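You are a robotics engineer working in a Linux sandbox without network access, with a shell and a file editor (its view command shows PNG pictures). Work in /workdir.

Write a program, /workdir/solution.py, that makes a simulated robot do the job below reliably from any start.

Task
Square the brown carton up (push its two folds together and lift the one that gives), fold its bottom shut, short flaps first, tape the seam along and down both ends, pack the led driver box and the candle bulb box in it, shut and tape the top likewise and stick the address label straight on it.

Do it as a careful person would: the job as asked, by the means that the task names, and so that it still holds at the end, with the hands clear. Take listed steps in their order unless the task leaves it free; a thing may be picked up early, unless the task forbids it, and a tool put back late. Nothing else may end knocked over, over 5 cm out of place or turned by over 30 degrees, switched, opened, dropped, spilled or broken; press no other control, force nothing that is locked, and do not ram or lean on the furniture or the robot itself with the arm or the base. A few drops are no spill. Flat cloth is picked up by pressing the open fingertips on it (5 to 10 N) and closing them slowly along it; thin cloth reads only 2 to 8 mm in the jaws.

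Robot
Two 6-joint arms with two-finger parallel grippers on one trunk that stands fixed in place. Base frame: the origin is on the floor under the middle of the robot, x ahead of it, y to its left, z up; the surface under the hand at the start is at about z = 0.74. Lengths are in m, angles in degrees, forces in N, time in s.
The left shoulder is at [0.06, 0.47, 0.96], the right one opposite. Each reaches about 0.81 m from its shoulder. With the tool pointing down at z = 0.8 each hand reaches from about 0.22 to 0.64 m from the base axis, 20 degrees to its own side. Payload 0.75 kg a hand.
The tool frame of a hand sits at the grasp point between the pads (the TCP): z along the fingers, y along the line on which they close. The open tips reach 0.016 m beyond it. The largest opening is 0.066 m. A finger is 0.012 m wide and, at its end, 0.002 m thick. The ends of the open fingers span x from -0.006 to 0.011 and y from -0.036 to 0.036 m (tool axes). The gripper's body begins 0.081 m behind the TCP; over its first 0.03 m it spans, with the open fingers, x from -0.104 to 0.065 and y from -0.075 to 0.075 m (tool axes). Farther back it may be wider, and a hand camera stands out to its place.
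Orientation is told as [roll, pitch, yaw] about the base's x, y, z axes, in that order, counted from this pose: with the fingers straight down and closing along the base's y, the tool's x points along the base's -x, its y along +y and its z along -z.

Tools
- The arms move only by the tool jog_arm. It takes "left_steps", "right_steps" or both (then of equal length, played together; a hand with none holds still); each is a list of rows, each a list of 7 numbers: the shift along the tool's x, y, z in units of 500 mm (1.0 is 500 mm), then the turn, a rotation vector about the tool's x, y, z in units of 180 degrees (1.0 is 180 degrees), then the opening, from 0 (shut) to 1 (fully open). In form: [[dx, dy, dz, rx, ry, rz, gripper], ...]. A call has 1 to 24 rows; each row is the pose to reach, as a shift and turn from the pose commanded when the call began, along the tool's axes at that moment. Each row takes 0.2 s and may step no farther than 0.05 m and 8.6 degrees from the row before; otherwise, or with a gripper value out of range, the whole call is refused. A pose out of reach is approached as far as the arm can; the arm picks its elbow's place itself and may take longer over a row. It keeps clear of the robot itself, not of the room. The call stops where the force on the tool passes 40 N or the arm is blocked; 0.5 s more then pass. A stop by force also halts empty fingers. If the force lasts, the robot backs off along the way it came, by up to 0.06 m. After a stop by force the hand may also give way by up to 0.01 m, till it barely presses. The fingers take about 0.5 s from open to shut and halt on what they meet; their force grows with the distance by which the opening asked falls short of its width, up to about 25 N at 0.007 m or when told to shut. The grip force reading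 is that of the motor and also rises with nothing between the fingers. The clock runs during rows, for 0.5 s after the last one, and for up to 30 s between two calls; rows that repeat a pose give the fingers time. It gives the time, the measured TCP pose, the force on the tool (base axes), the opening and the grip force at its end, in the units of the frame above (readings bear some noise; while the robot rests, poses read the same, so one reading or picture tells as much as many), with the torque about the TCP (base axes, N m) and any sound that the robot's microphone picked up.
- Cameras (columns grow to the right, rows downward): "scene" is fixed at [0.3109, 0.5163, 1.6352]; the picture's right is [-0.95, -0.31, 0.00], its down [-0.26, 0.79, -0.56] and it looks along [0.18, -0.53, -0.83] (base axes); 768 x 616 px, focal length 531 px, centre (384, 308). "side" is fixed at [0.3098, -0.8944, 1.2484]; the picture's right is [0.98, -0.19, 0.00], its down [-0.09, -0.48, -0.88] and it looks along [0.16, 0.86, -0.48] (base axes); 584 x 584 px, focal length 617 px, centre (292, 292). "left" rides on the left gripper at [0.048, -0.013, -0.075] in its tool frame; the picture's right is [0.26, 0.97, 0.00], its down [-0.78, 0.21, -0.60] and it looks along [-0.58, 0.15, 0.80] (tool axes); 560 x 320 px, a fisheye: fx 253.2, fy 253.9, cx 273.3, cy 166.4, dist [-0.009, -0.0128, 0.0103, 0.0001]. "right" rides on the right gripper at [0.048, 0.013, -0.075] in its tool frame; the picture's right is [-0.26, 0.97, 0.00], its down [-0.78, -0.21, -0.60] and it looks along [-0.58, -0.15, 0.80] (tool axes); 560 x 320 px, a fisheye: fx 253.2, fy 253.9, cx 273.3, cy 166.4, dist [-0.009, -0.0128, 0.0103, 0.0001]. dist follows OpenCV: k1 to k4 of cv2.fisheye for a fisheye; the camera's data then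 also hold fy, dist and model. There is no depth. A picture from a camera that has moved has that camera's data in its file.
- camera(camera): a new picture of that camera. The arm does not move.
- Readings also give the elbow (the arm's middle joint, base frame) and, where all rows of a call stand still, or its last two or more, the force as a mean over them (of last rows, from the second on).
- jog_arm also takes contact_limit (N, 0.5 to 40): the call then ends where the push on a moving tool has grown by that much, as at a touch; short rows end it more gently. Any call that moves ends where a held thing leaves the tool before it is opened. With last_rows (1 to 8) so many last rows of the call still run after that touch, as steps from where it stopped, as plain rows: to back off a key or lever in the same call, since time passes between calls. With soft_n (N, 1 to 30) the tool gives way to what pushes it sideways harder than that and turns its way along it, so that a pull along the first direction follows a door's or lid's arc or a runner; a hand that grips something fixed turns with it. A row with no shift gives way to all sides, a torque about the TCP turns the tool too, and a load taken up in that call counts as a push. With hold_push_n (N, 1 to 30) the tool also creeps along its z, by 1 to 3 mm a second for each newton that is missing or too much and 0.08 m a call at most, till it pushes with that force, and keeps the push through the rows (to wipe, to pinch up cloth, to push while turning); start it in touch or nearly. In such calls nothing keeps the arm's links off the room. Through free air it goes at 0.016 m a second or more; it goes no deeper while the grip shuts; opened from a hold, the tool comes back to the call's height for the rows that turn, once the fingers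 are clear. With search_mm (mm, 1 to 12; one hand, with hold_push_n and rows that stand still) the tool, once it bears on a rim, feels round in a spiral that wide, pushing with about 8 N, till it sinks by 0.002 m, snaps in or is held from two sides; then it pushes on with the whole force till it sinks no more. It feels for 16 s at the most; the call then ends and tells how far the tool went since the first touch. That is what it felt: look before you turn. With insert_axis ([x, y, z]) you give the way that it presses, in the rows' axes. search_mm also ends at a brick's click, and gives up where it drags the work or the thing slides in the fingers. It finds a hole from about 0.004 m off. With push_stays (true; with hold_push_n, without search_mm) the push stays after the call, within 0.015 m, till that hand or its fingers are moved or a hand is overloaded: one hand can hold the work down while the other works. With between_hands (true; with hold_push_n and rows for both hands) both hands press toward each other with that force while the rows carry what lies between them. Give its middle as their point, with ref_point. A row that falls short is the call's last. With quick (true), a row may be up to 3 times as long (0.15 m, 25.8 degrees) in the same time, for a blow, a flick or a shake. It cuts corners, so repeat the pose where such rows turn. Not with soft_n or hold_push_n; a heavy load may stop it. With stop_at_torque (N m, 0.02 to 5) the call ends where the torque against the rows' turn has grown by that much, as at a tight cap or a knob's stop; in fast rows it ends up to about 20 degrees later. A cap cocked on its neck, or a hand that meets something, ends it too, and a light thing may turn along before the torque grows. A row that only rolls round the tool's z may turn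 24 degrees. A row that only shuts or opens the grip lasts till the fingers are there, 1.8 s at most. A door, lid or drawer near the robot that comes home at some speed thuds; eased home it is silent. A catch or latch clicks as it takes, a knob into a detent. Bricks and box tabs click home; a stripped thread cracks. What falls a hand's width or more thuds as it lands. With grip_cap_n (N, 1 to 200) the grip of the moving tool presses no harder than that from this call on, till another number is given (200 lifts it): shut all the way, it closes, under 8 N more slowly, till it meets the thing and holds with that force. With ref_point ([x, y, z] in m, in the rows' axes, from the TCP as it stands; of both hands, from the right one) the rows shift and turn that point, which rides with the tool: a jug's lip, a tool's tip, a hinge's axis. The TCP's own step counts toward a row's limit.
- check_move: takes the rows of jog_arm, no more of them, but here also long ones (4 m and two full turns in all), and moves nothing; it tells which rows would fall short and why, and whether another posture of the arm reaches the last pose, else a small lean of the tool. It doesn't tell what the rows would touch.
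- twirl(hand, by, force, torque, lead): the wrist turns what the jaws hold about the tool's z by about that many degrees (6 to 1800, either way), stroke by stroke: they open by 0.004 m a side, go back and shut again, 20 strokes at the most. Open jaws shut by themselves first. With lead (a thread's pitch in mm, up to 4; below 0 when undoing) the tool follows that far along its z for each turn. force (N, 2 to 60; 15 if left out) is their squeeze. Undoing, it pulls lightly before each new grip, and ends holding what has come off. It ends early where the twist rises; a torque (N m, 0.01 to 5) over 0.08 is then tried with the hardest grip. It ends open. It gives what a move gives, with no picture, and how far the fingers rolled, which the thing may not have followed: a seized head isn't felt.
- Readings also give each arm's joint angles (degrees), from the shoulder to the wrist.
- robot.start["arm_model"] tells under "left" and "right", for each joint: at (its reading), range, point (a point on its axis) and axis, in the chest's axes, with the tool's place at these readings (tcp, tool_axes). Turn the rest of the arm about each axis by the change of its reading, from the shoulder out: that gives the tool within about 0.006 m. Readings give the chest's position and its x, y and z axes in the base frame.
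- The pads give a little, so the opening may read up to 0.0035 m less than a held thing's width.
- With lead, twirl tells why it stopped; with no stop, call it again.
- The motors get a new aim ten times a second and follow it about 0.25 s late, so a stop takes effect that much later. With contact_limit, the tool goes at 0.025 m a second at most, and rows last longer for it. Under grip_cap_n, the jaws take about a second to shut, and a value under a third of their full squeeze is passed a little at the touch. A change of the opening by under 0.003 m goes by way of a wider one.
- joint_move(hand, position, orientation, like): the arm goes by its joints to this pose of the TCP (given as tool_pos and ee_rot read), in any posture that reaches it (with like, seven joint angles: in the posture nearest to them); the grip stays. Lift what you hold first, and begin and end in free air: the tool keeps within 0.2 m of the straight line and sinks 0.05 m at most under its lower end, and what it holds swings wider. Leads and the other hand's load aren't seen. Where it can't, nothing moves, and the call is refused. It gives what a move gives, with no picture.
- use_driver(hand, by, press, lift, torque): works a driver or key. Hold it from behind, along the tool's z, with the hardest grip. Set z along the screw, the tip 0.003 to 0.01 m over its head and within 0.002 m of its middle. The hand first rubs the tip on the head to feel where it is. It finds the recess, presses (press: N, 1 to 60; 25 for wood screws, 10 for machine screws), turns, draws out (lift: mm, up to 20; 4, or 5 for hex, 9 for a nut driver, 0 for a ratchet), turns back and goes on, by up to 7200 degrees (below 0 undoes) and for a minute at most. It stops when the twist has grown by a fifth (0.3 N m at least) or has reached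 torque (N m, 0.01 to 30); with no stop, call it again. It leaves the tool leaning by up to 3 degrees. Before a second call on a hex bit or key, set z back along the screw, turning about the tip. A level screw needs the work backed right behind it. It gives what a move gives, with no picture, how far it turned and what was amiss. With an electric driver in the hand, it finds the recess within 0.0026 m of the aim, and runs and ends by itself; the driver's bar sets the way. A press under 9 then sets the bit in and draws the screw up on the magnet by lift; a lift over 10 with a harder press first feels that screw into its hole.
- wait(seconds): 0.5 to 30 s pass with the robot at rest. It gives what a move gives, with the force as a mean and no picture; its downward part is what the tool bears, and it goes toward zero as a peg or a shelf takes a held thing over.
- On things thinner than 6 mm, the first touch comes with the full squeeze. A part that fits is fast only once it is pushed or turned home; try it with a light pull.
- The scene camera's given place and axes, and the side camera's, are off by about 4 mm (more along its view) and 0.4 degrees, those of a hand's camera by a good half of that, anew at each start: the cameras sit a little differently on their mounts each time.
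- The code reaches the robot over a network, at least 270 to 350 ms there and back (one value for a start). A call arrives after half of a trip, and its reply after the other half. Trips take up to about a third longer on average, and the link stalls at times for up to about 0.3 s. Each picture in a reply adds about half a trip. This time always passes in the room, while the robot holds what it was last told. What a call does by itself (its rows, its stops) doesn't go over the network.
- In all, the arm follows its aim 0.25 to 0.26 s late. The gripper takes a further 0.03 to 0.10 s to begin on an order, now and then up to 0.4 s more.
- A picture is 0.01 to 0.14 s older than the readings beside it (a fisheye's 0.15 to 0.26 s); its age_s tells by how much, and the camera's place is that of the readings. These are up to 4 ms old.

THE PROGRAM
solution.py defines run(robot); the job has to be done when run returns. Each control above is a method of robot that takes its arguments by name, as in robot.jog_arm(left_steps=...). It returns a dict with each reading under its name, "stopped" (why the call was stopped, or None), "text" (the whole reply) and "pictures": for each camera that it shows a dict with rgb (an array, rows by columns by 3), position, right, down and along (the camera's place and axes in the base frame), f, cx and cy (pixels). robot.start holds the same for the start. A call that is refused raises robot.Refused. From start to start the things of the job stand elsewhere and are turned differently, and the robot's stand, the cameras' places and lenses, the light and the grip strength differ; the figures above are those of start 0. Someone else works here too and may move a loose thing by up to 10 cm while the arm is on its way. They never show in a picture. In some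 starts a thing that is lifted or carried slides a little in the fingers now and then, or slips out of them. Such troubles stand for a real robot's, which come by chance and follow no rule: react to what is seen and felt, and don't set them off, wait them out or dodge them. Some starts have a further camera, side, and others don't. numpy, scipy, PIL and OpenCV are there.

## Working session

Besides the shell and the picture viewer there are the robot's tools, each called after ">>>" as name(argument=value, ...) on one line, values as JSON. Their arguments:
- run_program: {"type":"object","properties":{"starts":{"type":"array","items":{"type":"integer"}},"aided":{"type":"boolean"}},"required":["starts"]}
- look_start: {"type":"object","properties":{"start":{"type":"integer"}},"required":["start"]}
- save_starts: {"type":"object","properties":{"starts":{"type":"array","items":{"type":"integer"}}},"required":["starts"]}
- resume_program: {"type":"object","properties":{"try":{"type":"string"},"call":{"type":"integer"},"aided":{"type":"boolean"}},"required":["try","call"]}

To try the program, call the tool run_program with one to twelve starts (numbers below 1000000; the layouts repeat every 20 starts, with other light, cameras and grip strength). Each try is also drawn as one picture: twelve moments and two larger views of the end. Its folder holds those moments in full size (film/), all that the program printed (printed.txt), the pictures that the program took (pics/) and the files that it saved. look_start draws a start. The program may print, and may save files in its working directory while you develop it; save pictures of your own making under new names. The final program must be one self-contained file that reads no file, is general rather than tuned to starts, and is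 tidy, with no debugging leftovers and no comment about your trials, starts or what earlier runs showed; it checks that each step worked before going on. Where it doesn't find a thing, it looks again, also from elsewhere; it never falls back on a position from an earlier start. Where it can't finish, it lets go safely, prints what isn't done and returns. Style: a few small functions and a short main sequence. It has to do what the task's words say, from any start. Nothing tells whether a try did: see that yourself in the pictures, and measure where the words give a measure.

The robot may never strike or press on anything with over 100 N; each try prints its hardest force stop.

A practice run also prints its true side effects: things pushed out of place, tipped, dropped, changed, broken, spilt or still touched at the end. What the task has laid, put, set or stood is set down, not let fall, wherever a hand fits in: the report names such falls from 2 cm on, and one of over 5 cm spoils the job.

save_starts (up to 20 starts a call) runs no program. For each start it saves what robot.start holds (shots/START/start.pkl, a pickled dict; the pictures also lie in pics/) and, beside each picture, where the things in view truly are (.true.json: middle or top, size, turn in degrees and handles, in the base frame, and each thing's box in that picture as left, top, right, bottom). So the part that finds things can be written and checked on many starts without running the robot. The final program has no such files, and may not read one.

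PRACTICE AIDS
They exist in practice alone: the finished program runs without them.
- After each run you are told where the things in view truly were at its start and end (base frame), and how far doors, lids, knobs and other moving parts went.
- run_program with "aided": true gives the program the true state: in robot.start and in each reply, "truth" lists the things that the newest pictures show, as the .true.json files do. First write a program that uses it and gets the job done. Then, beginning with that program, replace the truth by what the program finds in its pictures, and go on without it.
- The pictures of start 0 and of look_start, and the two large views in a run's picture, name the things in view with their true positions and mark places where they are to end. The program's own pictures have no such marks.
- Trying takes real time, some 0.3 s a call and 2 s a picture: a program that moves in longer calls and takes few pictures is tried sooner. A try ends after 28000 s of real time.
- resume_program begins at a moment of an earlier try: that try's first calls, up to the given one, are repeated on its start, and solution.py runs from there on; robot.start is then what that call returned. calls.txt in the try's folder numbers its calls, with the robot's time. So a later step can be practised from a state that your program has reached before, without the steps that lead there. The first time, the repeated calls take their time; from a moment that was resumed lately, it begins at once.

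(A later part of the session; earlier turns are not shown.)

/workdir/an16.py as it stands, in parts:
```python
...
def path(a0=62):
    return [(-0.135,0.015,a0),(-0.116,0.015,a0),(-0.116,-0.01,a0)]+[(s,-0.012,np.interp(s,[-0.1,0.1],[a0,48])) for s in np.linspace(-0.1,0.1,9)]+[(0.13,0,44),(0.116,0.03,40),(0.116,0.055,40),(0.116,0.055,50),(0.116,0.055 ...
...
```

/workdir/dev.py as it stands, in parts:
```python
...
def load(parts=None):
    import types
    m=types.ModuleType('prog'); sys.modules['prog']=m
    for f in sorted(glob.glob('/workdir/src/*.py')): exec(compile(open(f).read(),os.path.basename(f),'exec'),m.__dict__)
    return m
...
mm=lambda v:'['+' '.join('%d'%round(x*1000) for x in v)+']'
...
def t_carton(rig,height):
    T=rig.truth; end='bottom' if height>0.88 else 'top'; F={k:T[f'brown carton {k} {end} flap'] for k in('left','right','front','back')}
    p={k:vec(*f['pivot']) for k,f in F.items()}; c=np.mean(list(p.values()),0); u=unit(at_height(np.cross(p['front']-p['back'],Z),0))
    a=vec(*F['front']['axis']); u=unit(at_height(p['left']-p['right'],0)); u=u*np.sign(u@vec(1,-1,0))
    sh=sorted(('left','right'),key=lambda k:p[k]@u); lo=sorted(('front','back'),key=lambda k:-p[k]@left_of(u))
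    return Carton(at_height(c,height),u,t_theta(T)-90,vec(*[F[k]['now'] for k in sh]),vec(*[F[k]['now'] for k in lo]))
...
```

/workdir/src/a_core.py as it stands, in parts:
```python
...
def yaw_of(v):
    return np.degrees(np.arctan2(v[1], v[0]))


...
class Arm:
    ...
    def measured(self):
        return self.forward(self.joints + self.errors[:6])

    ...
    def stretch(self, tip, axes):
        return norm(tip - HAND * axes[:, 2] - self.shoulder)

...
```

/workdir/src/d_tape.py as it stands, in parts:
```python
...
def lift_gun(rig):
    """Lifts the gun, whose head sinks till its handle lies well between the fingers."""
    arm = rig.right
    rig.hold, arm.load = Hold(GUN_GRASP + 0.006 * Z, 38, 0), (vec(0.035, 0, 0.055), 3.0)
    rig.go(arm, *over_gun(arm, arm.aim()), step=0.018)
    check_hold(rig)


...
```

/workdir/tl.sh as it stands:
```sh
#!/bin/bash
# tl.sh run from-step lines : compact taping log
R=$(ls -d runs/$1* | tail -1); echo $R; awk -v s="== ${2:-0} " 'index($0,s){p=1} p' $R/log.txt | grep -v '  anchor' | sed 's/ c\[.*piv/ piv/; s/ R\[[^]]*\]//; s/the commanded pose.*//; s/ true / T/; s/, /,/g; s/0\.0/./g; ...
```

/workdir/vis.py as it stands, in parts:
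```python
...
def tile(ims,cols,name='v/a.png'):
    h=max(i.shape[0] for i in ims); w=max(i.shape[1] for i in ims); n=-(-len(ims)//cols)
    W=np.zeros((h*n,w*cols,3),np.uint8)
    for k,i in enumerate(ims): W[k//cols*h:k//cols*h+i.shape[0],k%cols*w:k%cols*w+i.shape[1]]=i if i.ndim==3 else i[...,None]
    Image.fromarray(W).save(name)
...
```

>>> resume_program(try="082_start7", call=265, aided=true)

```text
start 7: the program ran to its end; ended at 947 s after 81 calls; force stops 7, the hardest at 40 N; side effects: none; picture: runs/084_start7/film.png
truly, at the start (base frame, m): brown carton middle [0.469, 0.086, 0.742], turned 64.0 degrees; led driver box middle [0.358, -0.269, 0.76], turned -91.0 degrees; brown carton inside top [0.509, 0.067, 0.813], turned 64.0 degrees; candle bulb box middle [0.304, -0.112, 0.76], turned 104.0 degrees; address label middle [0.614, -0.154, 0.815], turned -95.0 degrees; brown carton left top flap middle [0.382, 0.096, 0.748], turned to 0.0 degrees (shut 90.0, open 0.0); brown carton front top flap middle [0.392, 0.124, 0.742], turned to 0.0 degrees (shut 90.0, open 0.0); brown carton left wall middle [0.456, 0.059, 0.748], turned to 2.0 degrees (shut 90.0, open 0.0); brown carton back top flap middle [0.454, 0.25, 0.751], turned to 0.0 degrees (shut 90.0, open 0.0); brown carton left bottom flap middle [0.53, 0.023, 0.748], turned to 0.0 degrees (shut 90.0, open 0.0); brown carton front bottom flap middle [0.547, 0.048, 0.742], turned to 0.0 degrees (shut 90.0, open 0.0); brown carton back wall middle [0.531, 0.212, 0.751], turned to 178.0 degrees (shut 90.0, open 0.0); brown carton right top flap middle [0.471, 0.275, 0.744], turned to -0.0 degrees (shut 90.0, open 0.0); brown carton right wall middle [0.545,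 0.239, 0.744], turned to 2.0 degrees (shut 90.0, open 0.0); label feeder middle [0.64, -0.156, 0.777], turned -95.0 degrees; brown carton back bottom flap middle [0.609, 0.174, 0.751], turned to 0.0 degrees (shut 90.0, open 0.0)
truly, at the end (base frame, m): brown carton middle [0.325, -0.139, 0.861], turned -17.0 degrees; led driver box middle [0.319, -0.385, 0.76], turned -90.0 degrees; brown carton inside top [0.346, -0.071, 0.906], turned -17.0 degrees; candle bulb box middle [0.414, -0.387, 0.76], turned 90.0 degrees; address label middle [0.614, -0.154, 0.815], turned -95.0 degrees; brown carton back bottom flap middle [0.365, -0.032, 0.933], turned to 53.6 degrees (shut 90.0, open 0.0); brown carton front bottom flap middle [0.333, -0.112, 0.933], turned to 53.6 degrees (shut 90.0, open 0.0); brown carton left bottom flap middle [0.284, -0.053, 0.896], turned to 109.2 degrees (shut 90.0, open 0.0); brown carton left wall middle [0.252, -0.042, 0.861], turned to 87.1 degrees (shut 90.0, open 0.0); brown carton right bottom flap middle [0.415, -0.09, 0.896], turned to 109.4 degrees (shut 90.0, open 0.0); brown carton back wall middle [0.374, -0.004, 0.861], turned to 92.9 degrees (shut 90.0, open 0.0); brown carton right wall middle [0.447, -0.102, 0.861], turned to 87.1 degrees (shut 90.0, open 0.0); blue tape gun middle [0.708, -0.437, 0.769], turned -25.0 degrees; brown carton left top flap middle [0.252, -0.042, 0.779], turned to 0.0 degrees (shut 90.0, open 0.0); brown carton back top flap middle [0.374, -0.004, 0.775], turned to -1.0 degrees (shut 90.0, open 0.0); brown carton front top flap middle [0.325, -0.138, 0.775], turned to 2.0 degrees (shut 90.0, open 0.0)
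truly, parts that move: brown carton left top flap turns from 90 (shut) to 0 (open) degrees: 0 at the start, 0 to 0 on the way, 0 at the end; brown carton front top flap turns from 90 (shut) to 0 (open) degrees: 0 at the start, -3.1 to 4.4 on the way, 2 at the end; brown carton left wall turns from 90 (shut) to 0 (open) degrees: 2 at the start, 2 to 135 on the way, 87.1 at the end; brown carton back top flap turns from 90 (shut) to 0 (open) degrees: 0 at the start, -1.5 to 3 on the way, -1 at the end; brown carton left bottom flap turns from 90 (shut) to 0 (open) degrees: 0 at the start, 0 to 172 on the way, 109.2 at the end; brown carton front bottom flap turns from 90 (shut) to 0 (open) degrees: 0 at the start, -5.6 to 91 on the way, 53.6 at the end; brown carton back wall turns from 90 (shut) to 0 (open) degrees: 178 at the start, 45 to 178 on the way, 92.9 at the end; brown carton right top flap turns from 90 (shut) to 0 (open) degrees: -0 at the start, -0 to -0 on the way, 0 at the end
```

```bash
cd /workdir; ./tl.sh 083 9 200 | awk '/^ rip$/{printf "r";next}{print}' | head -70
```

```text
runs/083_start10
[223] == 9 tape the bottom  t=585
[227] see carton fit 0.91 T[349,-24,-16,-3,109,109,46,46] err [-2,-3,0] ang [-2,95,95,41,41]
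[234] see tape g fit 0.92 T[660,-474,-3] err [-9,-4,0]
[237] confirm fit 0.73 T[660,-474,-3] err [-4,-3,0]
[241] hold 0.79 [-42,-14,38,-1,-2] e[-3 -2 -6] w21.8 piv38 pry-0.9 al91 ro[681 -513 959] tip[-42 -20 -17]
[246] hold 0.68 [-43,-13,38,-2,-3] e[0 1 -3] w21.8 piv38 pry-0.3 al68 ro[-21 -3 25] tip[-43 -15 -10]
rrrr[255] hold 0.52 [-48,-10,39,2,-1] e[-7 2 -1] w21.8 piv38 pry2.2 al57 ro[21 -4 11] tip[-44 -15 -10]
r[257] hold 0.56 [-47,-10,37,4,0] e[-4 -1 -3] w22.2 piv37 pry3.2 al56 ro[62 1 10] tip[-43 -14 -10]
r[263] hold 0.50 [-44,-13,38,4,-2] e[-2 -2 -5] w23.0 piv38 pry6.1 al50 ro[101 7 10] tip[-44 -14 -10]
r[265] hold 0.46 [-47,-11,38,7,1] e[-2 0 -1] w23.0 piv38 pry6.1 al48 ro[156 -2 10] tip[-43 -13 -10]
r[267] hold 0.34 [-48,-11,37,0,0] e[-12 1 -14] w21.8 piv38 pry-2.4 al57 ro[253 5 -25] tip[-47 -13 -11]
[269] hold 0.33 [-40,-17,31,1,1] e[0 -2 0] w21.8 piv37 pry-1.6 al28 ro[29 6 -19] tip[-44 -13 -11]
[272] (.125,-.12,26,-5.5,0) e[4 -3 3] w23.0 piv37 pry-5.7 al29 ro[14 16 -21] tip[-45 -13 -11]
[275] (.125,-.48,26,-5.5,0) e[-2 -3 2] w23.0 piv37 pry-5.8 al26 ro[14 17 -52] tip[-45 -12 -11]
[277] (.125,-.48,40,-3.5,0) e[2 -2 -1] w23.0 piv37 pry-5.9 al41 ro[13 13 -57] tip[-45 -12 -11]
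[279] (.125,-.48,44,-3.5,0) e[0 -2 -2] w23.0 piv37 pry-5.8 al44 ro[13 13 -55] tip[-45 -12 -11]
[281] (.125,-.48,48,-3.5,0) e[0 -1 -2] w23.0 piv37 pry-5.9 al48 ro[13 12 -55] tip[-45 -13 -11]
 snap
[283] (.125,-.48,52,-3.5,0) e[-2 -1 -1] w23.0 piv36 pry-6.4 al52 ro[16 12 -55] tip[-45 -12 -11]
[285] hold 0.31 [-38,-18,27,-1,5] e[1 1 0] w23.0 piv36 pry-5.8 al60 ro[15 7 50] tip[-44 -12 -10]
[294] == 10 turn the carton over  t=740
[298] see carton fit 0.89 T[347,-30,-16,-3,108,108,91,91] err [-2,-3,0] ang [-2,90,90,90,90]
[308] == 11 spread the top flaps  t=782
[311] see carton fit 0.96 T[346,3,-27,-3,0,0,1,-1] err [-2,-2,0] ang [2,3,2,0,2]
[317] == 12 pack the led driver box  t=807
[322] see carton fit 0.91 T[345,3,-28,-3,0,0,-34,-35] err [-1,-1,0] ang [2,2,2,-32,-32]
[324] see led dr fit 0.96 T[323,-382,89] err [-4,-1,0]
[328] confirm fit 0.76 T[323,-382,89] err [-2,-6,-1]
[336] == 13 pack the candle bulb box  t=862
[341] see carton fit 0.89 T[342,-2,-28,-3,0,0,-34,-35] err [-1,-2,1] ang [2,2,2,-29,-31]
[343] see candle fit 0.94 T[417,-381,89] err [-3,-2,0]
[347] confirm fit 0.83 T[417,-381,89] err [-2,-6,0]
[355] == 14 fold the top flaps  t=915
[360] see carton fit 0.92 T[344,2,-28,-3,0,0,-34,-35] err [0,-1,1] ang [2,2,2,-32,-31]
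[377] == 15 turn the carton for taping  t=974
[380] see addres fit 0.71 T[622,-304,-84] err [-3,-2,0]
[383] see carton fit 0.67 T[334,-55,-9,-3,94,68,-26,-35] err [-1,-4,1] ang [2,92,92,58,66]
[386] see carton fit 0.67 T[334,-55,-9,-3,94,68,-26,-35] err [-1,0,0] ang [3,92,92,72,58]
[391] see carton fit 0.67 T[334,-55,-9,-3,94,68,-26,-35] err [-4,-2,0] ang [3,92,92,74,59]
[396] see carton fit 0.69 T[334,-55,-9,-3,94,68,-26,-35] err [-4,-7,4] ang [-1,92,92,58,57]
[401] see carton fit 0.71 T[334,-55,-9,-3,94,68,-26,-35] err [-2,-1,1] ang [2,92,92,64,62]
[406] see carton fit 0.68 T[334,-55,-9,-3,94,68,-26,-35] err [-2,-3,1] ang [2,92,92,55,62]
turn the carton for taping: the carton is not to be seen as it should be
[414] see addres fit 0.74 T[622,-304,-84] err [-4,-2,1]
[417] see carton fit 0.64 T[334,-55,-9,-3,94,68,-26,-35] err [-1,-4,1] ang [2,92,92,57,65]
[420] see carton fit 0.63 T[334,-55,-9,-3,94,68,-26,-35] err [-1,-1,0] ang [3,92,92,63,62]
[425] see carton fit 0.66 T[334,-55,-9,-3,94,68,-26,-35] err [-4,-2,0] ang [3,92,92,75,58]
[430] see carton fit 0.68 T[334,-55,-9,-3,94,68,-26,-35] err [-4,-7,3] ang [0,92,92,60,60]
[435] see carton fit 0.74 T[334,-55,-9,-3,94,68,-26,-35] err [-2,-1,1] ang [3,92,92,65,66]
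[440] see carton fit 0.69 T[334,-55,-9,-3,94,68,-26,-35] err [-2,-2,1] ang [2,92,92,57,63]
turn the carton for taping: the carton is not to be seen as it should be
[448] see addres fit 0.55 T[622,-304,-84] err [-3,-2,1]
[451] see carton fit 0.65 T[334,-55,-9,-3,94,68,-26,-35] err [-1,-5,1] ang [2,92,92,58,66]
[454] see carton fit 0.64 T[334,-55,-9,-3,94,68,-26,-35] err [-1,-1,0] ang [3,92,92,64,60]
[459] see carton fit 0.65 T[334,-55,-9,-3,94,68,-26,-35] err [-5,-2,0] ang [3,92,92,74,59]
[464] see carton fit 0.68 T[334,-55,-9,-3,94,68,-26,-35] err [-3,-8,4] ang [-1,92,92,59,60]
[469] see carton fit 0.75 T[334,-55,-9,-3,94,68,-26,-35] err [-2,-1,1] ang [3,92,92,65,61]
[474] see carton fit 0.69 T[334,-55,-9,-3,94,68,-26,-35] err [-2,-3,1] ang [2,92,92,57,62]
turn the carton for taping: the carton is not to be seen as it should be
FAILED turn the carton for taping
```

```bash
cd /workdir && cat > sh.py <<'E'
from dev import *
def show(run,ns,hs):
    d=glob.glob(f'runs/{run}*')[0]; C={int(l.split()[0]):l.split()[3] for l in open(d+'/calls.txt') if l[0].isdigit()}; last={}
    for n in ns:
        f=f'{d}/state_{n}.pkl'
        if not os.path.exists(f) or C.get(n)=='camera': continue
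        r=pickle.load(open(f,'rb')); s=str(n)
        for h in hs:
            a=r.left if h=='l' else r.right; p,R=a.measured()
            t=f" {h}{mm(p)} e{mm(p-a.aim().tip)} L{a.stretch(p,R)*1e3:.0f} F{mm(vec(*r.last[a.name+'_ft_force'])/1e3)} w{a.width*1e3:.0f}"+(f' q{mm(a.joints/1e3)}' if len(hs)==1 else '')
            if last.get(h)!=t[:14]: s+=t
            last[h]=t[:14]
        try:
            T=r.truth; c=t_carton(r,INVERTED if T['brown carton']['centre'][2]>0.83 else UPRIGHT); t=f" c{mm(c.centre[:2])}{yaw_of(c.u):.0f} {mm(c.shorts/1e3)}{mm(c.longs/1e3)}"
            if last.get('c')!=t: s+=t
            last['c']=t
        except Exception: pass
        print(s)
if __name__=='__main__': show(sys.argv[1],range(int(sys.argv[2]),int(sys.argv[3])+1),sys.argv[4] if len(sys.argv)>4 else 'lr')
E
python3 sh.py 083 360 377; python3 sh.py 084 277 285 r; grep -m3 STOPPED runs/084_start7/log.txt | cut -c1-100
```

```text
361 l[183 59 936] e[-1 -1 1] L430 F[-1 8 -2] w66 r[454 -81 952] e[-1 0 2] L557 F[-9 -8 -3] w0 c[344 2]-28 [0 0][-34 -35]
362 l[184 62 876] e[0 1 0] L407 F[1 -2 4] w66 r[453 -80 889] e[-3 1 -1] L537 F[1 0 2] w0
363 l[248 23 843] e[-4 -1 0] L499 F[-4 9 4] w66 r[385 -50 846] e[5 -7 -1] L525 F[-7 -10 10] w0 c[345 1]-28 [85 86][-34 -35]
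364 l[249 22 840] e[4 -6 19] L508 F[-4 12 22] w65 r[386 -50 833] e[6 -7 -1] L522 F[1 -1 14] w0 c[345 1]-27 [91 104][-34 -36]
365 l[241 25 823] e[-4 -2 2] L507 F[-3 4 3] w6 r[384 -49 827] e[4 -7 -7] L522 F[2 1 8] w0 c[344 2]-26 [172 111][-34 -40]
366 l[245 25 822] e[0 -2 1] L507 F[-1 4 1] w66 c[344 2]-27 [119 112][-34 -41]
367 l[239 27 854] e[2 -3 3] L507 F[3 -10 -2] w66 r[384 -50 826] e[4 -7 -8] L522 F[1 1 7] w0 c[344 2]-27 [95 112][-34 -41]
368 l[238 30 937] e[0 -1 1] L530 F[1 0 -5] w66 c[344 2]-27 [94 112][-34 -41]
369 l[371 142 965] e[0 1 0] L440 F[2 0 3] w46 c[344 2]-27 [94 113][-34 -42]
370 l[365 127 875] e[1 -1 0] L429 F[2 0 2] w46 r[383 -50 825] e[3 -8 -9] L521 F[0 0 6] w0 c[344 2]-27 [94 114][-34 -42]
371 l[315 38 841] e[0 5 -9] L440 F[-6 6 1] w46 r[382 -50 823] e[1 -7 -11] L521 F[0 0 4] w0 c[334 -55]-8 [94 112][-25 -35]
372 l[315 40 830] e[-1 7 -21] L440 F[-2 3 3] w46 r[382 -50 822] e[1 -8 -12] L521 F[0 -1 4] w0 c[334 -55]-8 [94 112][-26 -35]
373 r[374 -61 938] e[3 -1 4] L529 F[1 1 -3] w0 c[334 -55]-8 [94 68][-26 -35]
374 l[314 39 829] e[-1 7 -22] L440 F[0 1 2] w46 r[307 -135 963] e[-2 0 -1] L329 F[5 5 0] w46
375 r[314 -122 875] e[-1 -1 1] L305 F[0 0 2] w46 c[334 -55]-8 [94 68][-26 -42]
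376 l[314 40 828] e[-1 7 -22] L440 F[-1 1 2] w46 r[361 -28 845] e[-3 -2 -6] L404 F[-3 -4 4] w46 c[334 -55]-8 [94 94][-26 -35]
377 l[354 105 959] e[2 1 0] L437 F[0 0 -4] w46 r[326 -99 957] e[-1 -1 -2] L361 F[4 5 -2] w46 c[334 -55]-9 [94 68][-26 -35]
278 r[703 -419 912] e[1 0 4] L551 F[-8 -2 1] w53 q[12 42 60 -29 51 -126] c[344 -43]-18 [112 112][91 91]
279 r[723 -419 841] e[1 -1 3] L559 F[-11 -2 3] w53 q[11 51 57 -32 46 -123]
281 r[722 -416 752] e[1 0 4] L555 F[-11 -3 3] w53 q[12 59 58 -38 37 -115]
282 r[721 -416 751] e[1 1 3] L556 F[-9 -2 3] w22 q[12 59 58 -38 37 -115]
283 r[713 -420 753] e[0 0 0] L555 F[1 1 -1] w22 q[12 58 59 -36 40 -118] c[344 -44]-19 [112 112][89 89]
284 r[705 -419 753] e[0 0 0] L551 F[3 1 -2] w22 q[12 58 60 -36 41 -119] c[344 -44]-18 [112 112][88 88]
285 c[346 -50]-19 [111 111][63 56]
  STOPPED 283 jog_arm stopped in row 4 (right hand): the force on the tool passed its limit at 40 N 
  STOPPED 284 jog_arm stopped in row 4 (right hand): the force on the tool passed its limit at 40 N 
  STOPPED 311 jog_arm stopped in row 5 (right hand): the force on the tool passed its limit at 40 N 
```

```bash
cd /workdir && ls runs/084_start7/pics | grep png | head -12 | tr '\n' ' '; ls runs/084_start7/film | tr '\n' ' '; python3 - <<'E'
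from PIL import Image
import glob,numpy as np
from vis import tile
f=sorted(glob.glob('/workdir/runs/084_start7/pics/*_right.png'))
g=sorted(glob.glob('/workdir/runs/084_start7/film/*.png'))
print(f[:6])
tile([np.array(Image.open(x).convert('RGB')) for x in f[1:3]],2)
E
```

```text
316_left.png 317_right.png 324_right.png 329_right.png 346_left.png 347_right.png 354_right.png 358_right.png 375_left.png 376_right.png 384_right.png 388_right.png 00_0s.png 01_38s.png 02_66s.png 03_107s.png 04_149s.png 05_215s.png 06_271s.png 07_386s.png 08_495s.png 09_684s.png 10_806s.png 11_947s.png ['/workdir/runs/084_start7/pics/317_right.png', '/workdir/runs/084_start7/pics/324_right.png', '/workdir/runs/084_start7/pics/329_right.png', '/workdir/runs/084_start7/pics/347_right.png', '/workdir/runs/084_start7/pics/354_right.png', '/workdir/runs/084_start7/pics/358_right.png']
```

View /workdir/v/a.png

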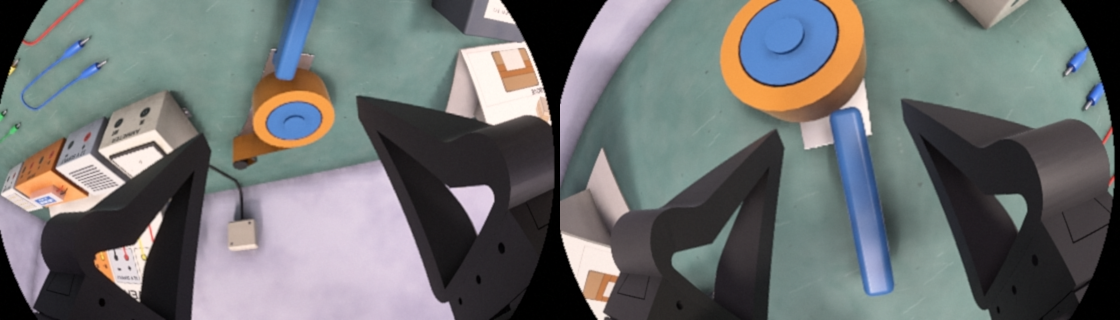

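```bash
cd /workdir && python3 - <<'E'
from dev import *
for n in (282,283,284):
    r=pickle.load(open(f'runs/084_start7/state_{n}.pkl','rb')); print(n,r.last['stopped'],r.last['time'],r.last['right_ft_torque'],r.last['right_gripper_force'],r.last['left_ft_force'],mm(r.truth['blue tape gun']['centre']))
print(r.last['text'][-500:])
r=pickle.load(open(f'runs/084_start7/state_282.pkl','rb'))
a=r.right
class F:
    class Refused(Exception): pass
    def jog_arm(s,**k):
        p0,R0=a.sent
        for row in k['right_steps'][:8]: print(mm(R0@vec(*row[:3])*.5),(R0@vec(*row[3:6])*180).round(1))
        raise SystemExit
r.robot=F(); os.chdir('/tmp'); lift_gun(r)
E
```

```text
282 None 774.2 [0.21, -0.2, 0.11] 32.9 [-0.3, -1.6, 26.2] [771 -424 769]
283 stopped in row 4 (right hand): the force on the tool passed its limit at 40 N (the readings are from after the stop); the commanded pose is now the measured one 775.9 [0.04, 0.53, -0.14] 33.3 [-0.8, -0.8, 5.6] [763 -426 771]
284 stopped in row 4 (right hand): the force on the tool passed its limit at 40 N (the readings are from after the stop); the commanded pose is now the measured one 777.4 [0.02, 0.48, -0.13] 33.2 [-2.3, 4.2, 2.3] [755 -425 770]
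: 0.0217
right_gripper_force: 33.2
right_joint angles: [11.8, 57.5, 0.0, 60.3, -35.7, 40.6, -118.6]
right_elbow: [0.339, -0.412, 1.0707]
right joints allow a turn about the tool's z of: [290.0, -50.0]
chest position: [0.0, 0.0002, 0.9599]
chest axes: [[1.0, 0.0, 0.0], [0.0, 1.0, 0.0], [0.0, 0.0, 1.0]]
stops so far: 3, the hardest at 40 N
stopped in row 4 (right hand): the force on the tool passed its limit at 40 N (the readings are from after the stop); the commanded pose is now the measured one
[3 0 41] [ 0.  -1.8  0.2]
[2 0 59] [ 0.  -1.8  0.2]
[3 0 79] [ 0.1 -2.1  0.2]
[5 0 103] [ 0.2 -2.9  0.1]
[4 0 121] [ 0.2 -2.9  0.1]
[-5 -1 127] [-0.  -1.8  0.1]
[-10 -1 140] [-0.  -1.8  0.2]
[-15 -1 154] [-0.  -1.7  0.2]
```

```bash
cd /workdir && ls runs/083_start10/pics | grep png | tr '\n' ' ' | cut -c1-400; python3 - <<'E'
from PIL import Image
import glob,numpy as np
from vis import tile
g=sorted(glob.glob('/workdir/runs/083_start10/film/*.png')); print([x[-12:] for x in g], Image.open(g[0]).size)
f=sorted(glob.glob('/workdir/runs/083_start10/pics/*.png'))
tile([np.array(Image.open(x).convert('RGB')) for x in f[:2]],2)
E
```

```text
270_left.png 271_right.png 279_right.png 282_right.png 286_right.png 292_right.png 301_right.png 303_right.png 310_right.png 312_right.png 314_right.png 316_right.png 319_right.png 322_right.png 324_right.png 326_right.png 328_right.png 330_right.png 333_right.png 345_left.png 346_right.png 359_left.png 360_right.png 371_left.png 372_right.png 374_right.png 378_right.png 391_left.png 392_right.png
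['lm/00_0s.png', 'm/01_42s.png', 'm/02_83s.png', '/03_132s.png', '/04_191s.png', '/05_272s.png', '/06_435s.png', '/07_610s.png', '/08_799s.png', '/09_936s.png', '10_1095s.png', '11_1243s.png'] (640, 400)
```

View /workdir/v/a.png

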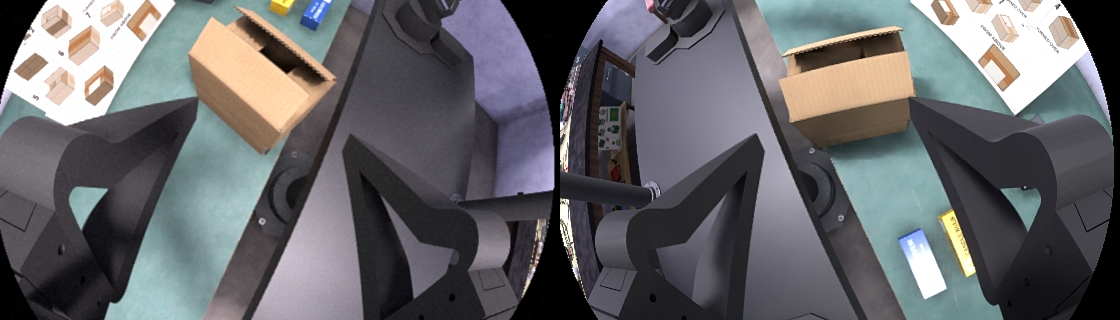

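```bash
cd /workdir && ls && wc -l src/*.py && cat src/a_core.py
```

```text
CAL.pkl
LAY.pkl
TR.pkl
__pycache__
an1.py
an10.py
an11.py
an12.py
an13.py
an14.py
an15.py
an16.py
an2.py
an20.py
an21.py
an2g.py
an3.py
an30.py
an31.py
an4.py
an5.py
an6.py
an7.py
an8.py
an9.py
cal1.py
cal2.py
crop.py
crop3d.py
data.py
dev.py
dry.py
ed.py
exp.py
js.py
last.sh
lg.sh
lib.py
mont.py
old_b_stub.py
old_d_tape.py
pics
pv.py
rec.py
rec2.py
runs
sh.py
shots
solution.py
src
start0
t.py
t1.py
t2.py
t3.py
t4.py
t5.py
t6.py
t7.py
t8.py
t9.py
tab.py
tl.sh
tp.py
v
vis.py
  368 src/a_core.py
  191 src/b1_vision.py
   75 src/b2_things.py
  134 src/b3_look.py
  246 src/c_carton.py
  207 src/d_tape.py
  171 src/e_pack.py
   58 src/f_label.py
   58 src/g_main.py
 1508 total
"""Squares up a flat carton, tapes its bottom, packs two boxes, tapes its top and labels it.

Lengths are in m, angles in degrees, forces in N. A hand's place is the point between its
fingertips; its axes are the columns of a matrix, z along the fingers and y across the jaws.
"""
from collections import namedtuple
from contextlib import suppress
from functools import partial
from itertools import product

import cv2
import numpy as np
from scipy.linalg import block_diag
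from scipy.ndimage import gaussian_filter, gaussian_filter1d, map_coordinates, maximum_filter
from scipy.spatial.transform import Rotation

X, Y, Z = np.eye(3)
NONE = np.zeros(3)
TABLE = 0.74


class Trouble(Exception):
    """A step did not work out."""


# ---------------------------------------------------------------- geometry

def vec(*values):
    return np.array(values, float)


def norm(v):
    return float(np.linalg.norm(v))


def unit(v):
    return v / norm(v)


def sin(deg):
    return np.sin(np.radians(deg))


def cos(deg):
    return np.cos(np.radians(deg))


def wrap(deg, period=360):
    return (deg + period / 2) % period - period / 2


def heading(deg):
    return vec(cos(deg), sin(deg), 0)


def yaw_of(v):
    return np.degrees(np.arctan2(v[1], v[0]))


def left_of(v):
    return vec(-v[1], v[0], 0)


def at_height(p, z):
    return vec(p[0], p[1], z)


def rot(axis, deg=1.0):
    """Rotation about a unit axis, or by a rotation vector in degrees."""
    return cv2.Rodrigues(np.radians(axis * deg))[0]


def turn_between(a, b):
    """Rotation vector, in degrees, that takes axes a to axes b."""
    return Rotation.from_matrix(b @ a.T).as_rotvec(degrees=True)


def frame(z, y):
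    z = unit(z)
    y = unit(y - z * (y @ z))
    return np.c_[np.cross(y, z), y, z]


def lean(toward, deg, y):
    """Hand axes with the fingers pointing down, tipped by deg toward a level direction."""
    return frame(toward * sin(deg) - Z * cos(deg), y)


def facing(toward, pitch):
    """Hand axes with the camera up and the fingers pitched below a level direction."""
    return lean(toward, 90 - pitch, -left_of(toward))


# ---------------------------------------------------------------- arms

UPPER_ARM, FOREARM, HAND, TIP = vec(0.05955, 0, 0.3), 0.3, 0.2157, 0.016
FLANGE = np.array([[0, 0, 1], [0, 1, 0], [-1, 0, 0]], float)
DOWN = np.diag([-1.0, 1, -1])
LOW, HIGH = vec(-175, -104, 2, -175, -105, -175), vec(175, 70, 178, 175, 126, 175)
STIFFNESS = vec(80, 200, 200, 44, 54, 13.6)
REACH = 0.575

# Where a hand is to go; a field left out stays as it was. force is what the hand is to exert.
Aim = namedtuple("Aim", "tip axes grip force", defaults=(None,) * 4)


class Arm:
    """One arm: its kinematics, its calibration and what it was last told."""

    def __init__(self, name, reply):
        self.name = name
        self.side = 1 if name == "left" else -1
        self.shoulder = vec(0.06, 0.47 * self.side, 0.96)
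        self.errors = np.zeros(12)    # of the six joint readings and of the camera's mount
        self.contact = NONE           # where it pushes, in hand axes from the tip
        self.load = NONE, 0.0         # where a carried weight acts, and how much it is
        self.grip = 1.0
        self.read(reply)
        self.restart()

    def read(self, reply):
        angles = Rotation.from_euler("xyz", reply[self.name + "_ee_rot"], degrees=True)
        axes = angles.as_matrix() @ DOWN
        self.reading = vec(*reply[self.name + "_tool_pos"]) + TIP * axes[:, 2], axes
        self.joints = np.delete(vec(*reply[self.name + "_joint angles"]), 2)
        self.width = reply[self.name + "_grip_width"]

    def restart(self):
        """Takes the pose that the arm has now as the one that it was told."""
        self.sent, self.planned = self.reading, self.joints + self.errors[:6]
        self.trend, self.force, self.adrift = np.zeros(6), NONE, True

    def measured(self):
        return self.forward(self.joints + self.errors[:6])

    def aim(self):
        return Aim(*self.forward(self.planned), self.grip, self.force)

    def forward(self, q):
        axes = rot(Z, -self.side * q[0]) @ rot(Y, q[1])
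        elbow = self.shoulder + axes @ UPPER_ARM
        axes = axes @ rot(Y, q[2] - 90)
        wrist = elbow + FOREARM * axes[:, 0]
        axes = axes @ rot(X, -self.side * q[3]) @ rot(Y, q[4]) @ rot(X, -self.side * q[5])
        return wrist + HAND * axes[:, 0], axes @ FLANGE

    def error_stiffness(self):
        """How unlikely each error is: the hand may be read some degrees off, but its tip only by millimetres."""
        q = vec(0, 45, 100, 0, 45, 0)
        shifts = np.array([self.forward(q + e[:6])[0] - self.forward(q)[0] for e in np.eye(12)]) / 0.002
        return shifts @ shifts.T + np.diag(vec(1, 0.4, 0.5, 2.5, 1.5, 3, 2, 2, 3, 0.25, 0.25, 0.25) ** -2)

    def stretch(self, tip, axes):
        return norm(tip - HAND * axes[:, 2] - self.shoulder)

    def postures(self, tip, axes):
        """The joint angles for a pose, with the wrist bent either way."""
        wrist = tip - HAND * axes[:, 2] - self.shoulder
        a, d, out = norm(UPPER_ARM), norm(wrist), norm(wrist[:2])
        if d > a + FOREARM - 0.004:
            raise Trouble(f"the {self.name} hand cannot reach there")
        upper = np.arctan2(wrist[2], out) + np.arccos((a * a + d * d - FOREARM ** 2) / (2 * a * d))
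        fore = np.degrees(np.arctan2(wrist[2] - a * np.sin(upper), out - a * np.cos(upper)))
        q1 = np.degrees(np.arctan2(UPPER_ARM[2], UPPER_ARM[0]) - upper)
        rest = (rot(Z, yaw_of(wrist)) @ rot(Y, -fore)).T @ axes @ FLANGE.T
        q3, q4, q5 = Rotation.from_matrix(rest).as_euler("XYX", degrees=True)
        q = vec(yaw_of(wrist), q1, 90 - fore - q1, q3, q4, q5) * [-self.side, 1, 1, -self.side, 1, -self.side]
        return q, wrap(q * [1, 1, 1, 1, -1, 1] + [0, 0, 0, 180, 0, 180])

    def inverse(self, tip, axes, near):
        options = [near + wrap(q - near) for q in self.postures(tip, axes)]
        return min(options, key=lambda q: np.abs(q - near).sum())

    def posture_for(self, aims):
        """Joint angles for the first aim from which the arm can go on through all the others."""
        def cost(first):
            track = [first]
            for aim in complete(self.aim(), aims):
                track.append(self.inverse(aim.tip, aim.axes, track[-1]))
            margin = min((np.array(track) - LOW).min(), (HIGH - np.array(track)).min())
            return 100 * max(12 - margin, 0) + 0.3 * np.abs(first - self.planned).sum() + 100 * (first[4] < -10)
        return min(self.postures(*aims[0][:2]), key=cost)

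    def joint_track(self, goal, grip, n):
        """Steps by the joints to a goal, on which the hand does not dip."""
        track, heights = [], (self.aim().tip[2], self.forward(goal)[0][2])
        shares = np.arange(1, n + 1) / n
        bent = np.abs(np.interp(shares, (0, 1), (self.planned[4], goal[4]))) > 16
        rolls = np.cumsum(bent + 1e-3) / np.sum(bent + 1e-3)    # a straight wrist must not roll
        for t, roll in zip(shares, rolls):
            q = self.planned + vec(t, t, t, roll, t, roll) * (goal - self.planned)
            tip, axes = self.forward(q)
            dip = np.interp(t, (0, 1), heights) - tip[2]
            if dip > 0 and self.stretch(tip + dip * Z, axes) < 0.6:
                q[:3] = self.postures(tip + dip * Z, axes)[0][:3]
            track.append((q, self.grip if grip is None else grip, NONE))
        return track

    def deflection(self, q, point, force):
        """How far the soft joints give way when a point of the hand exerts a force."""
        def work(q):
            tip, axes = self.forward(q)
            return force @ (tip + axes @ point)
        if not force.any():
            return np.zeros(6)
        torque = [(work(q + 0.01 * e) - work(q)) / np.radians(0.01) for e in np.eye(6)]
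        return np.degrees(torque / STIFFNESS)

    def motor_pose(self, q, force):
        """The pose to ask for so that the arm gets to q despite sag, friction and the force."""
        self.trend = np.clip(self.trend + (q - self.planned) / 0.15, -1, 1)
        self.planned, self.force = q, force
        upper, fore = norm(UPPER_ARM) * cos(78.8 - q[1]), FOREARM * cos(q[1] + q[2] - 90)
        sag = vec(0, 0.25 + 3.4 * upper + 0.9 * fore, 0.48, 0, -0.06, 0)
        friction = vec(0.17, 0.25 + 1.4 * upper + fore, 0.58, 0.25, 0.3, 0.24)
        give = self.deflection(q, self.contact, force) + self.deflection(q, self.load[0], self.load[1] * Z)
        return self.forward(q - self.errors[:6] - sag + friction * self.trend + give)


def complete(start, aims):
    """The aims with the fields that they leave out filled in."""
    filled = [start]
    for aim in aims:
        filled.append(Aim(*[old if new is None else new for old, new in zip(filled[-1], aim)]))
    return filled[1:]


def blend(a, b, t):
    """The pose a share t of the way from pose a to pose b."""
    return a[0] + t * (b[0] - a[0]), rot(turn_between(a[1], b[1]), t) @ a[1]


def rows_needed(a, b, step, turn):
    return max(norm(b[0] - a[0]) / step, norm(turn_between(a[1], b[1])) / turn)


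class Rig:
    """The robot, and what has been learnt about it and its table."""

    def __init__(self, robot):
        self.robot = robot
        self.left, self.right = Arm("left", robot.start), Arm("right", robot.start)
        self.arms = self.left, self.right
        self.edge = None              # x of the table's front edge
        self.places = {}              # where each thing was last seen
        self.hold = None              # how the tape gun sits in the jaws
        self.heard = ""

    def call(self, name, **arguments):
        try:
            reply = getattr(self.robot, name)(**arguments)
        except self.robot.Refused as refusal:
            raise Trouble(f"{name} was refused: {refusal}")
        for arm in self.arms:
            if arm.name + "_ee_rot" in reply:
                arm.read(reply)
        self.heard += "".join(line for line in reply["text"].split("\n") if line.startswith("heard"))
        return reply

    def send(self, rows, **options):
        """Sends rows, each {arm: (tip, axes, grip)}, as shifts and turns from the last pose."""
        steps = {}
        for arm in rows[0]:
            start, base = arm.sent
            steps[arm.name + "_steps"] = [
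                [*(base.T @ (tip - start - TIP * (axes - base)[:, 2]) / 0.5).tolist(),
                 *(base.T @ turn_between(base, axes) / 180).tolist(), float(grip)]
                for tip, axes, grip in (row[arm] for row in rows)]
        reply = self.call("jog_arm", **steps, **options)
        trouble = reply["stopped"]
        for arm, (tip, axes, grip) in rows[-1].items():
            short = f"{arm.name} hand out of reach" in reply["text"]
            arm.sent, arm.grip, arm.adrift = (tip, axes), grip, arm.adrift or short
            if short and norm(arm.reading[0] - tip) > 0.04:
                trouble = f"the {arm.name} hand fell short"
        if trouble:
            for arm in rows[0]:
                arm.restart()
            raise Trouble(trouble)

    def play(self, tracks, **options):
        """Plays {arm: [(joint angles, grip, force), ...]}, the arms in step."""
        rows, last = [], {arm: arm.sent for arm in tracks}
        for points in zip(*tracks.values()):
            poses = {arm: arm.motor_pose(q, force) for arm, (q, _, force) in zip(tracks, points)}
            n = 1 + int(max(rows_needed(last[arm], poses[arm], 0.046, 8.3) for arm in tracks))
            rows += [{arm: (*blend(last[arm], poses[arm], (i + 1) / n), point[1])
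                      for arm, point in zip(tracks, points)} for i in range(n)]
            last = poses
        for i in range(0, len(rows), 24):
            self.send(rows[i:i + 24], **options)

    def move(self, paths, step=0.03, turn=6, hold=0, **options):
        """Moves the hands of {arm: [aims]} on straight lines, in step."""
        tracks = {arm: [(arm.planned, arm.grip, arm.force)] for arm in paths}
        paths = {arm: [arm.aim()] + complete(arm.aim(), aims) for arm, aims in paths.items()}
        for legs in zip(*[zip(aims, aims[1:]) for aims in paths.values()]):
            n = 1 + int(max(max(rows_needed(a, b, step, turn), norm(b.force - a.force) / 2.5) for a, b in legs))
            for (arm, (a, b)), t in product(zip(paths, legs), np.arange(1, n + 1) / n):
                q = arm.inverse(*blend(a, b, t), tracks[arm][-1][0])
                if (q < LOW - 1).any() or (q > HIGH + 1).any():
                    raise Trouble(f"the {arm.name} arm cannot take that pose")
                tracks[arm].append((q, b.grip, a.force + t * (b.force - a.force)))
        self.play({arm: track[1:] + track[-1:] * hold for arm, track in tracks.items()}, **options)

    def go(self, arm, *aims, **options):
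        self.move({arm: aims}, **options)

    def both(self, *pairs, **options):
        """Moves both hands through pairs of aims, the left one first."""
        self.move(dict(zip(self.arms, zip(*pairs))), **options)

    def shift(self, arms, by, **options):
        """Moves a hand, or several, by a vector and takes their push off."""
        arms = [arms] if isinstance(arms, Arm) else arms
        self.move({arm: [within_reach(arm, Aim(arm.aim().tip + by, arm.aim().axes, force=NONE))]
                   for arm in arms}, **options)

    def swing(self, paths):
        """Goes through free air to the first aim of each {arm: [aims]}, in a posture fit for the rest."""
        goals = {arm: arm.posture_for(aims) for arm, aims in paths.items()}
        n = 1 + int(max(np.max(np.abs(q - arm.planned) / [4, 4, 4, 7, 6, 8]) for arm, q in goals.items()))
        self.play({arm: arm.joint_track(goals[arm], aims[0].grip, n) for arm, aims in paths.items()})
        for arm in goals:
            if arm.adrift or np.abs(arm.joints + arm.errors[:6] - arm.planned).max() > 3:
                self.anchor(arm)

    def anchor(self, arm):
        """Brings an arm that has strayed to its planned posture, if the robot finds a way."""
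        tip, axes = arm.motor_pose(arm.planned, NONE)
        angles = Rotation.from_matrix(axes @ DOWN).as_euler("xyz", degrees=True)
        with suppress(Trouble):
            self.call("joint_move", hand=arm.name, position=(tip - TIP * axes[:, 2]).tolist(),
                      orientation=angles.tolist(), like=np.insert(arm.planned, 2, 0).tolist())
            arm.sent, arm.adrift = (tip, axes), False

    def approach(self, arm, *aims, then=(), **options):
        """Swings to the first aim and moves through the others; then will follow later."""
        self.swing({arm: (*aims, *then)})
        self.go(arm, *aims[1:], **options)

    def approach_both(self, *pairs, then=()):
        self.swing(dict(zip(self.arms, zip(*pairs, *then))))
        self.both(*pairs[1:])


def raised(aim, height):
    return aim._replace(tip=aim.tip + height * Z, force=NONE)


def raised_pair(pair, height):
    return [raised(aim, height) for aim in pair]


def within_reach(arm, aim):
    """The aim, with the fingers tipped outward as far as the arm needs to reach it."""
    away = unit(at_height(aim.tip - arm.shoulder, 0))
    for deg in range(0, 60, 2):
        axes = rot(-left_of(away), deg) @ aim.axes
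        if arm.stretch(aim.tip, axes) < REACH:
            break
    return aim._replace(axes=axes)


def reach_down(arm, points, y):
    """Hand axes that point as nearly down as the arm can at all the points."""
    far = max(points, key=lambda p: norm(p - arm.shoulder))
    return within_reach(arm, Aim(far, frame(-Z, y))).axes
```

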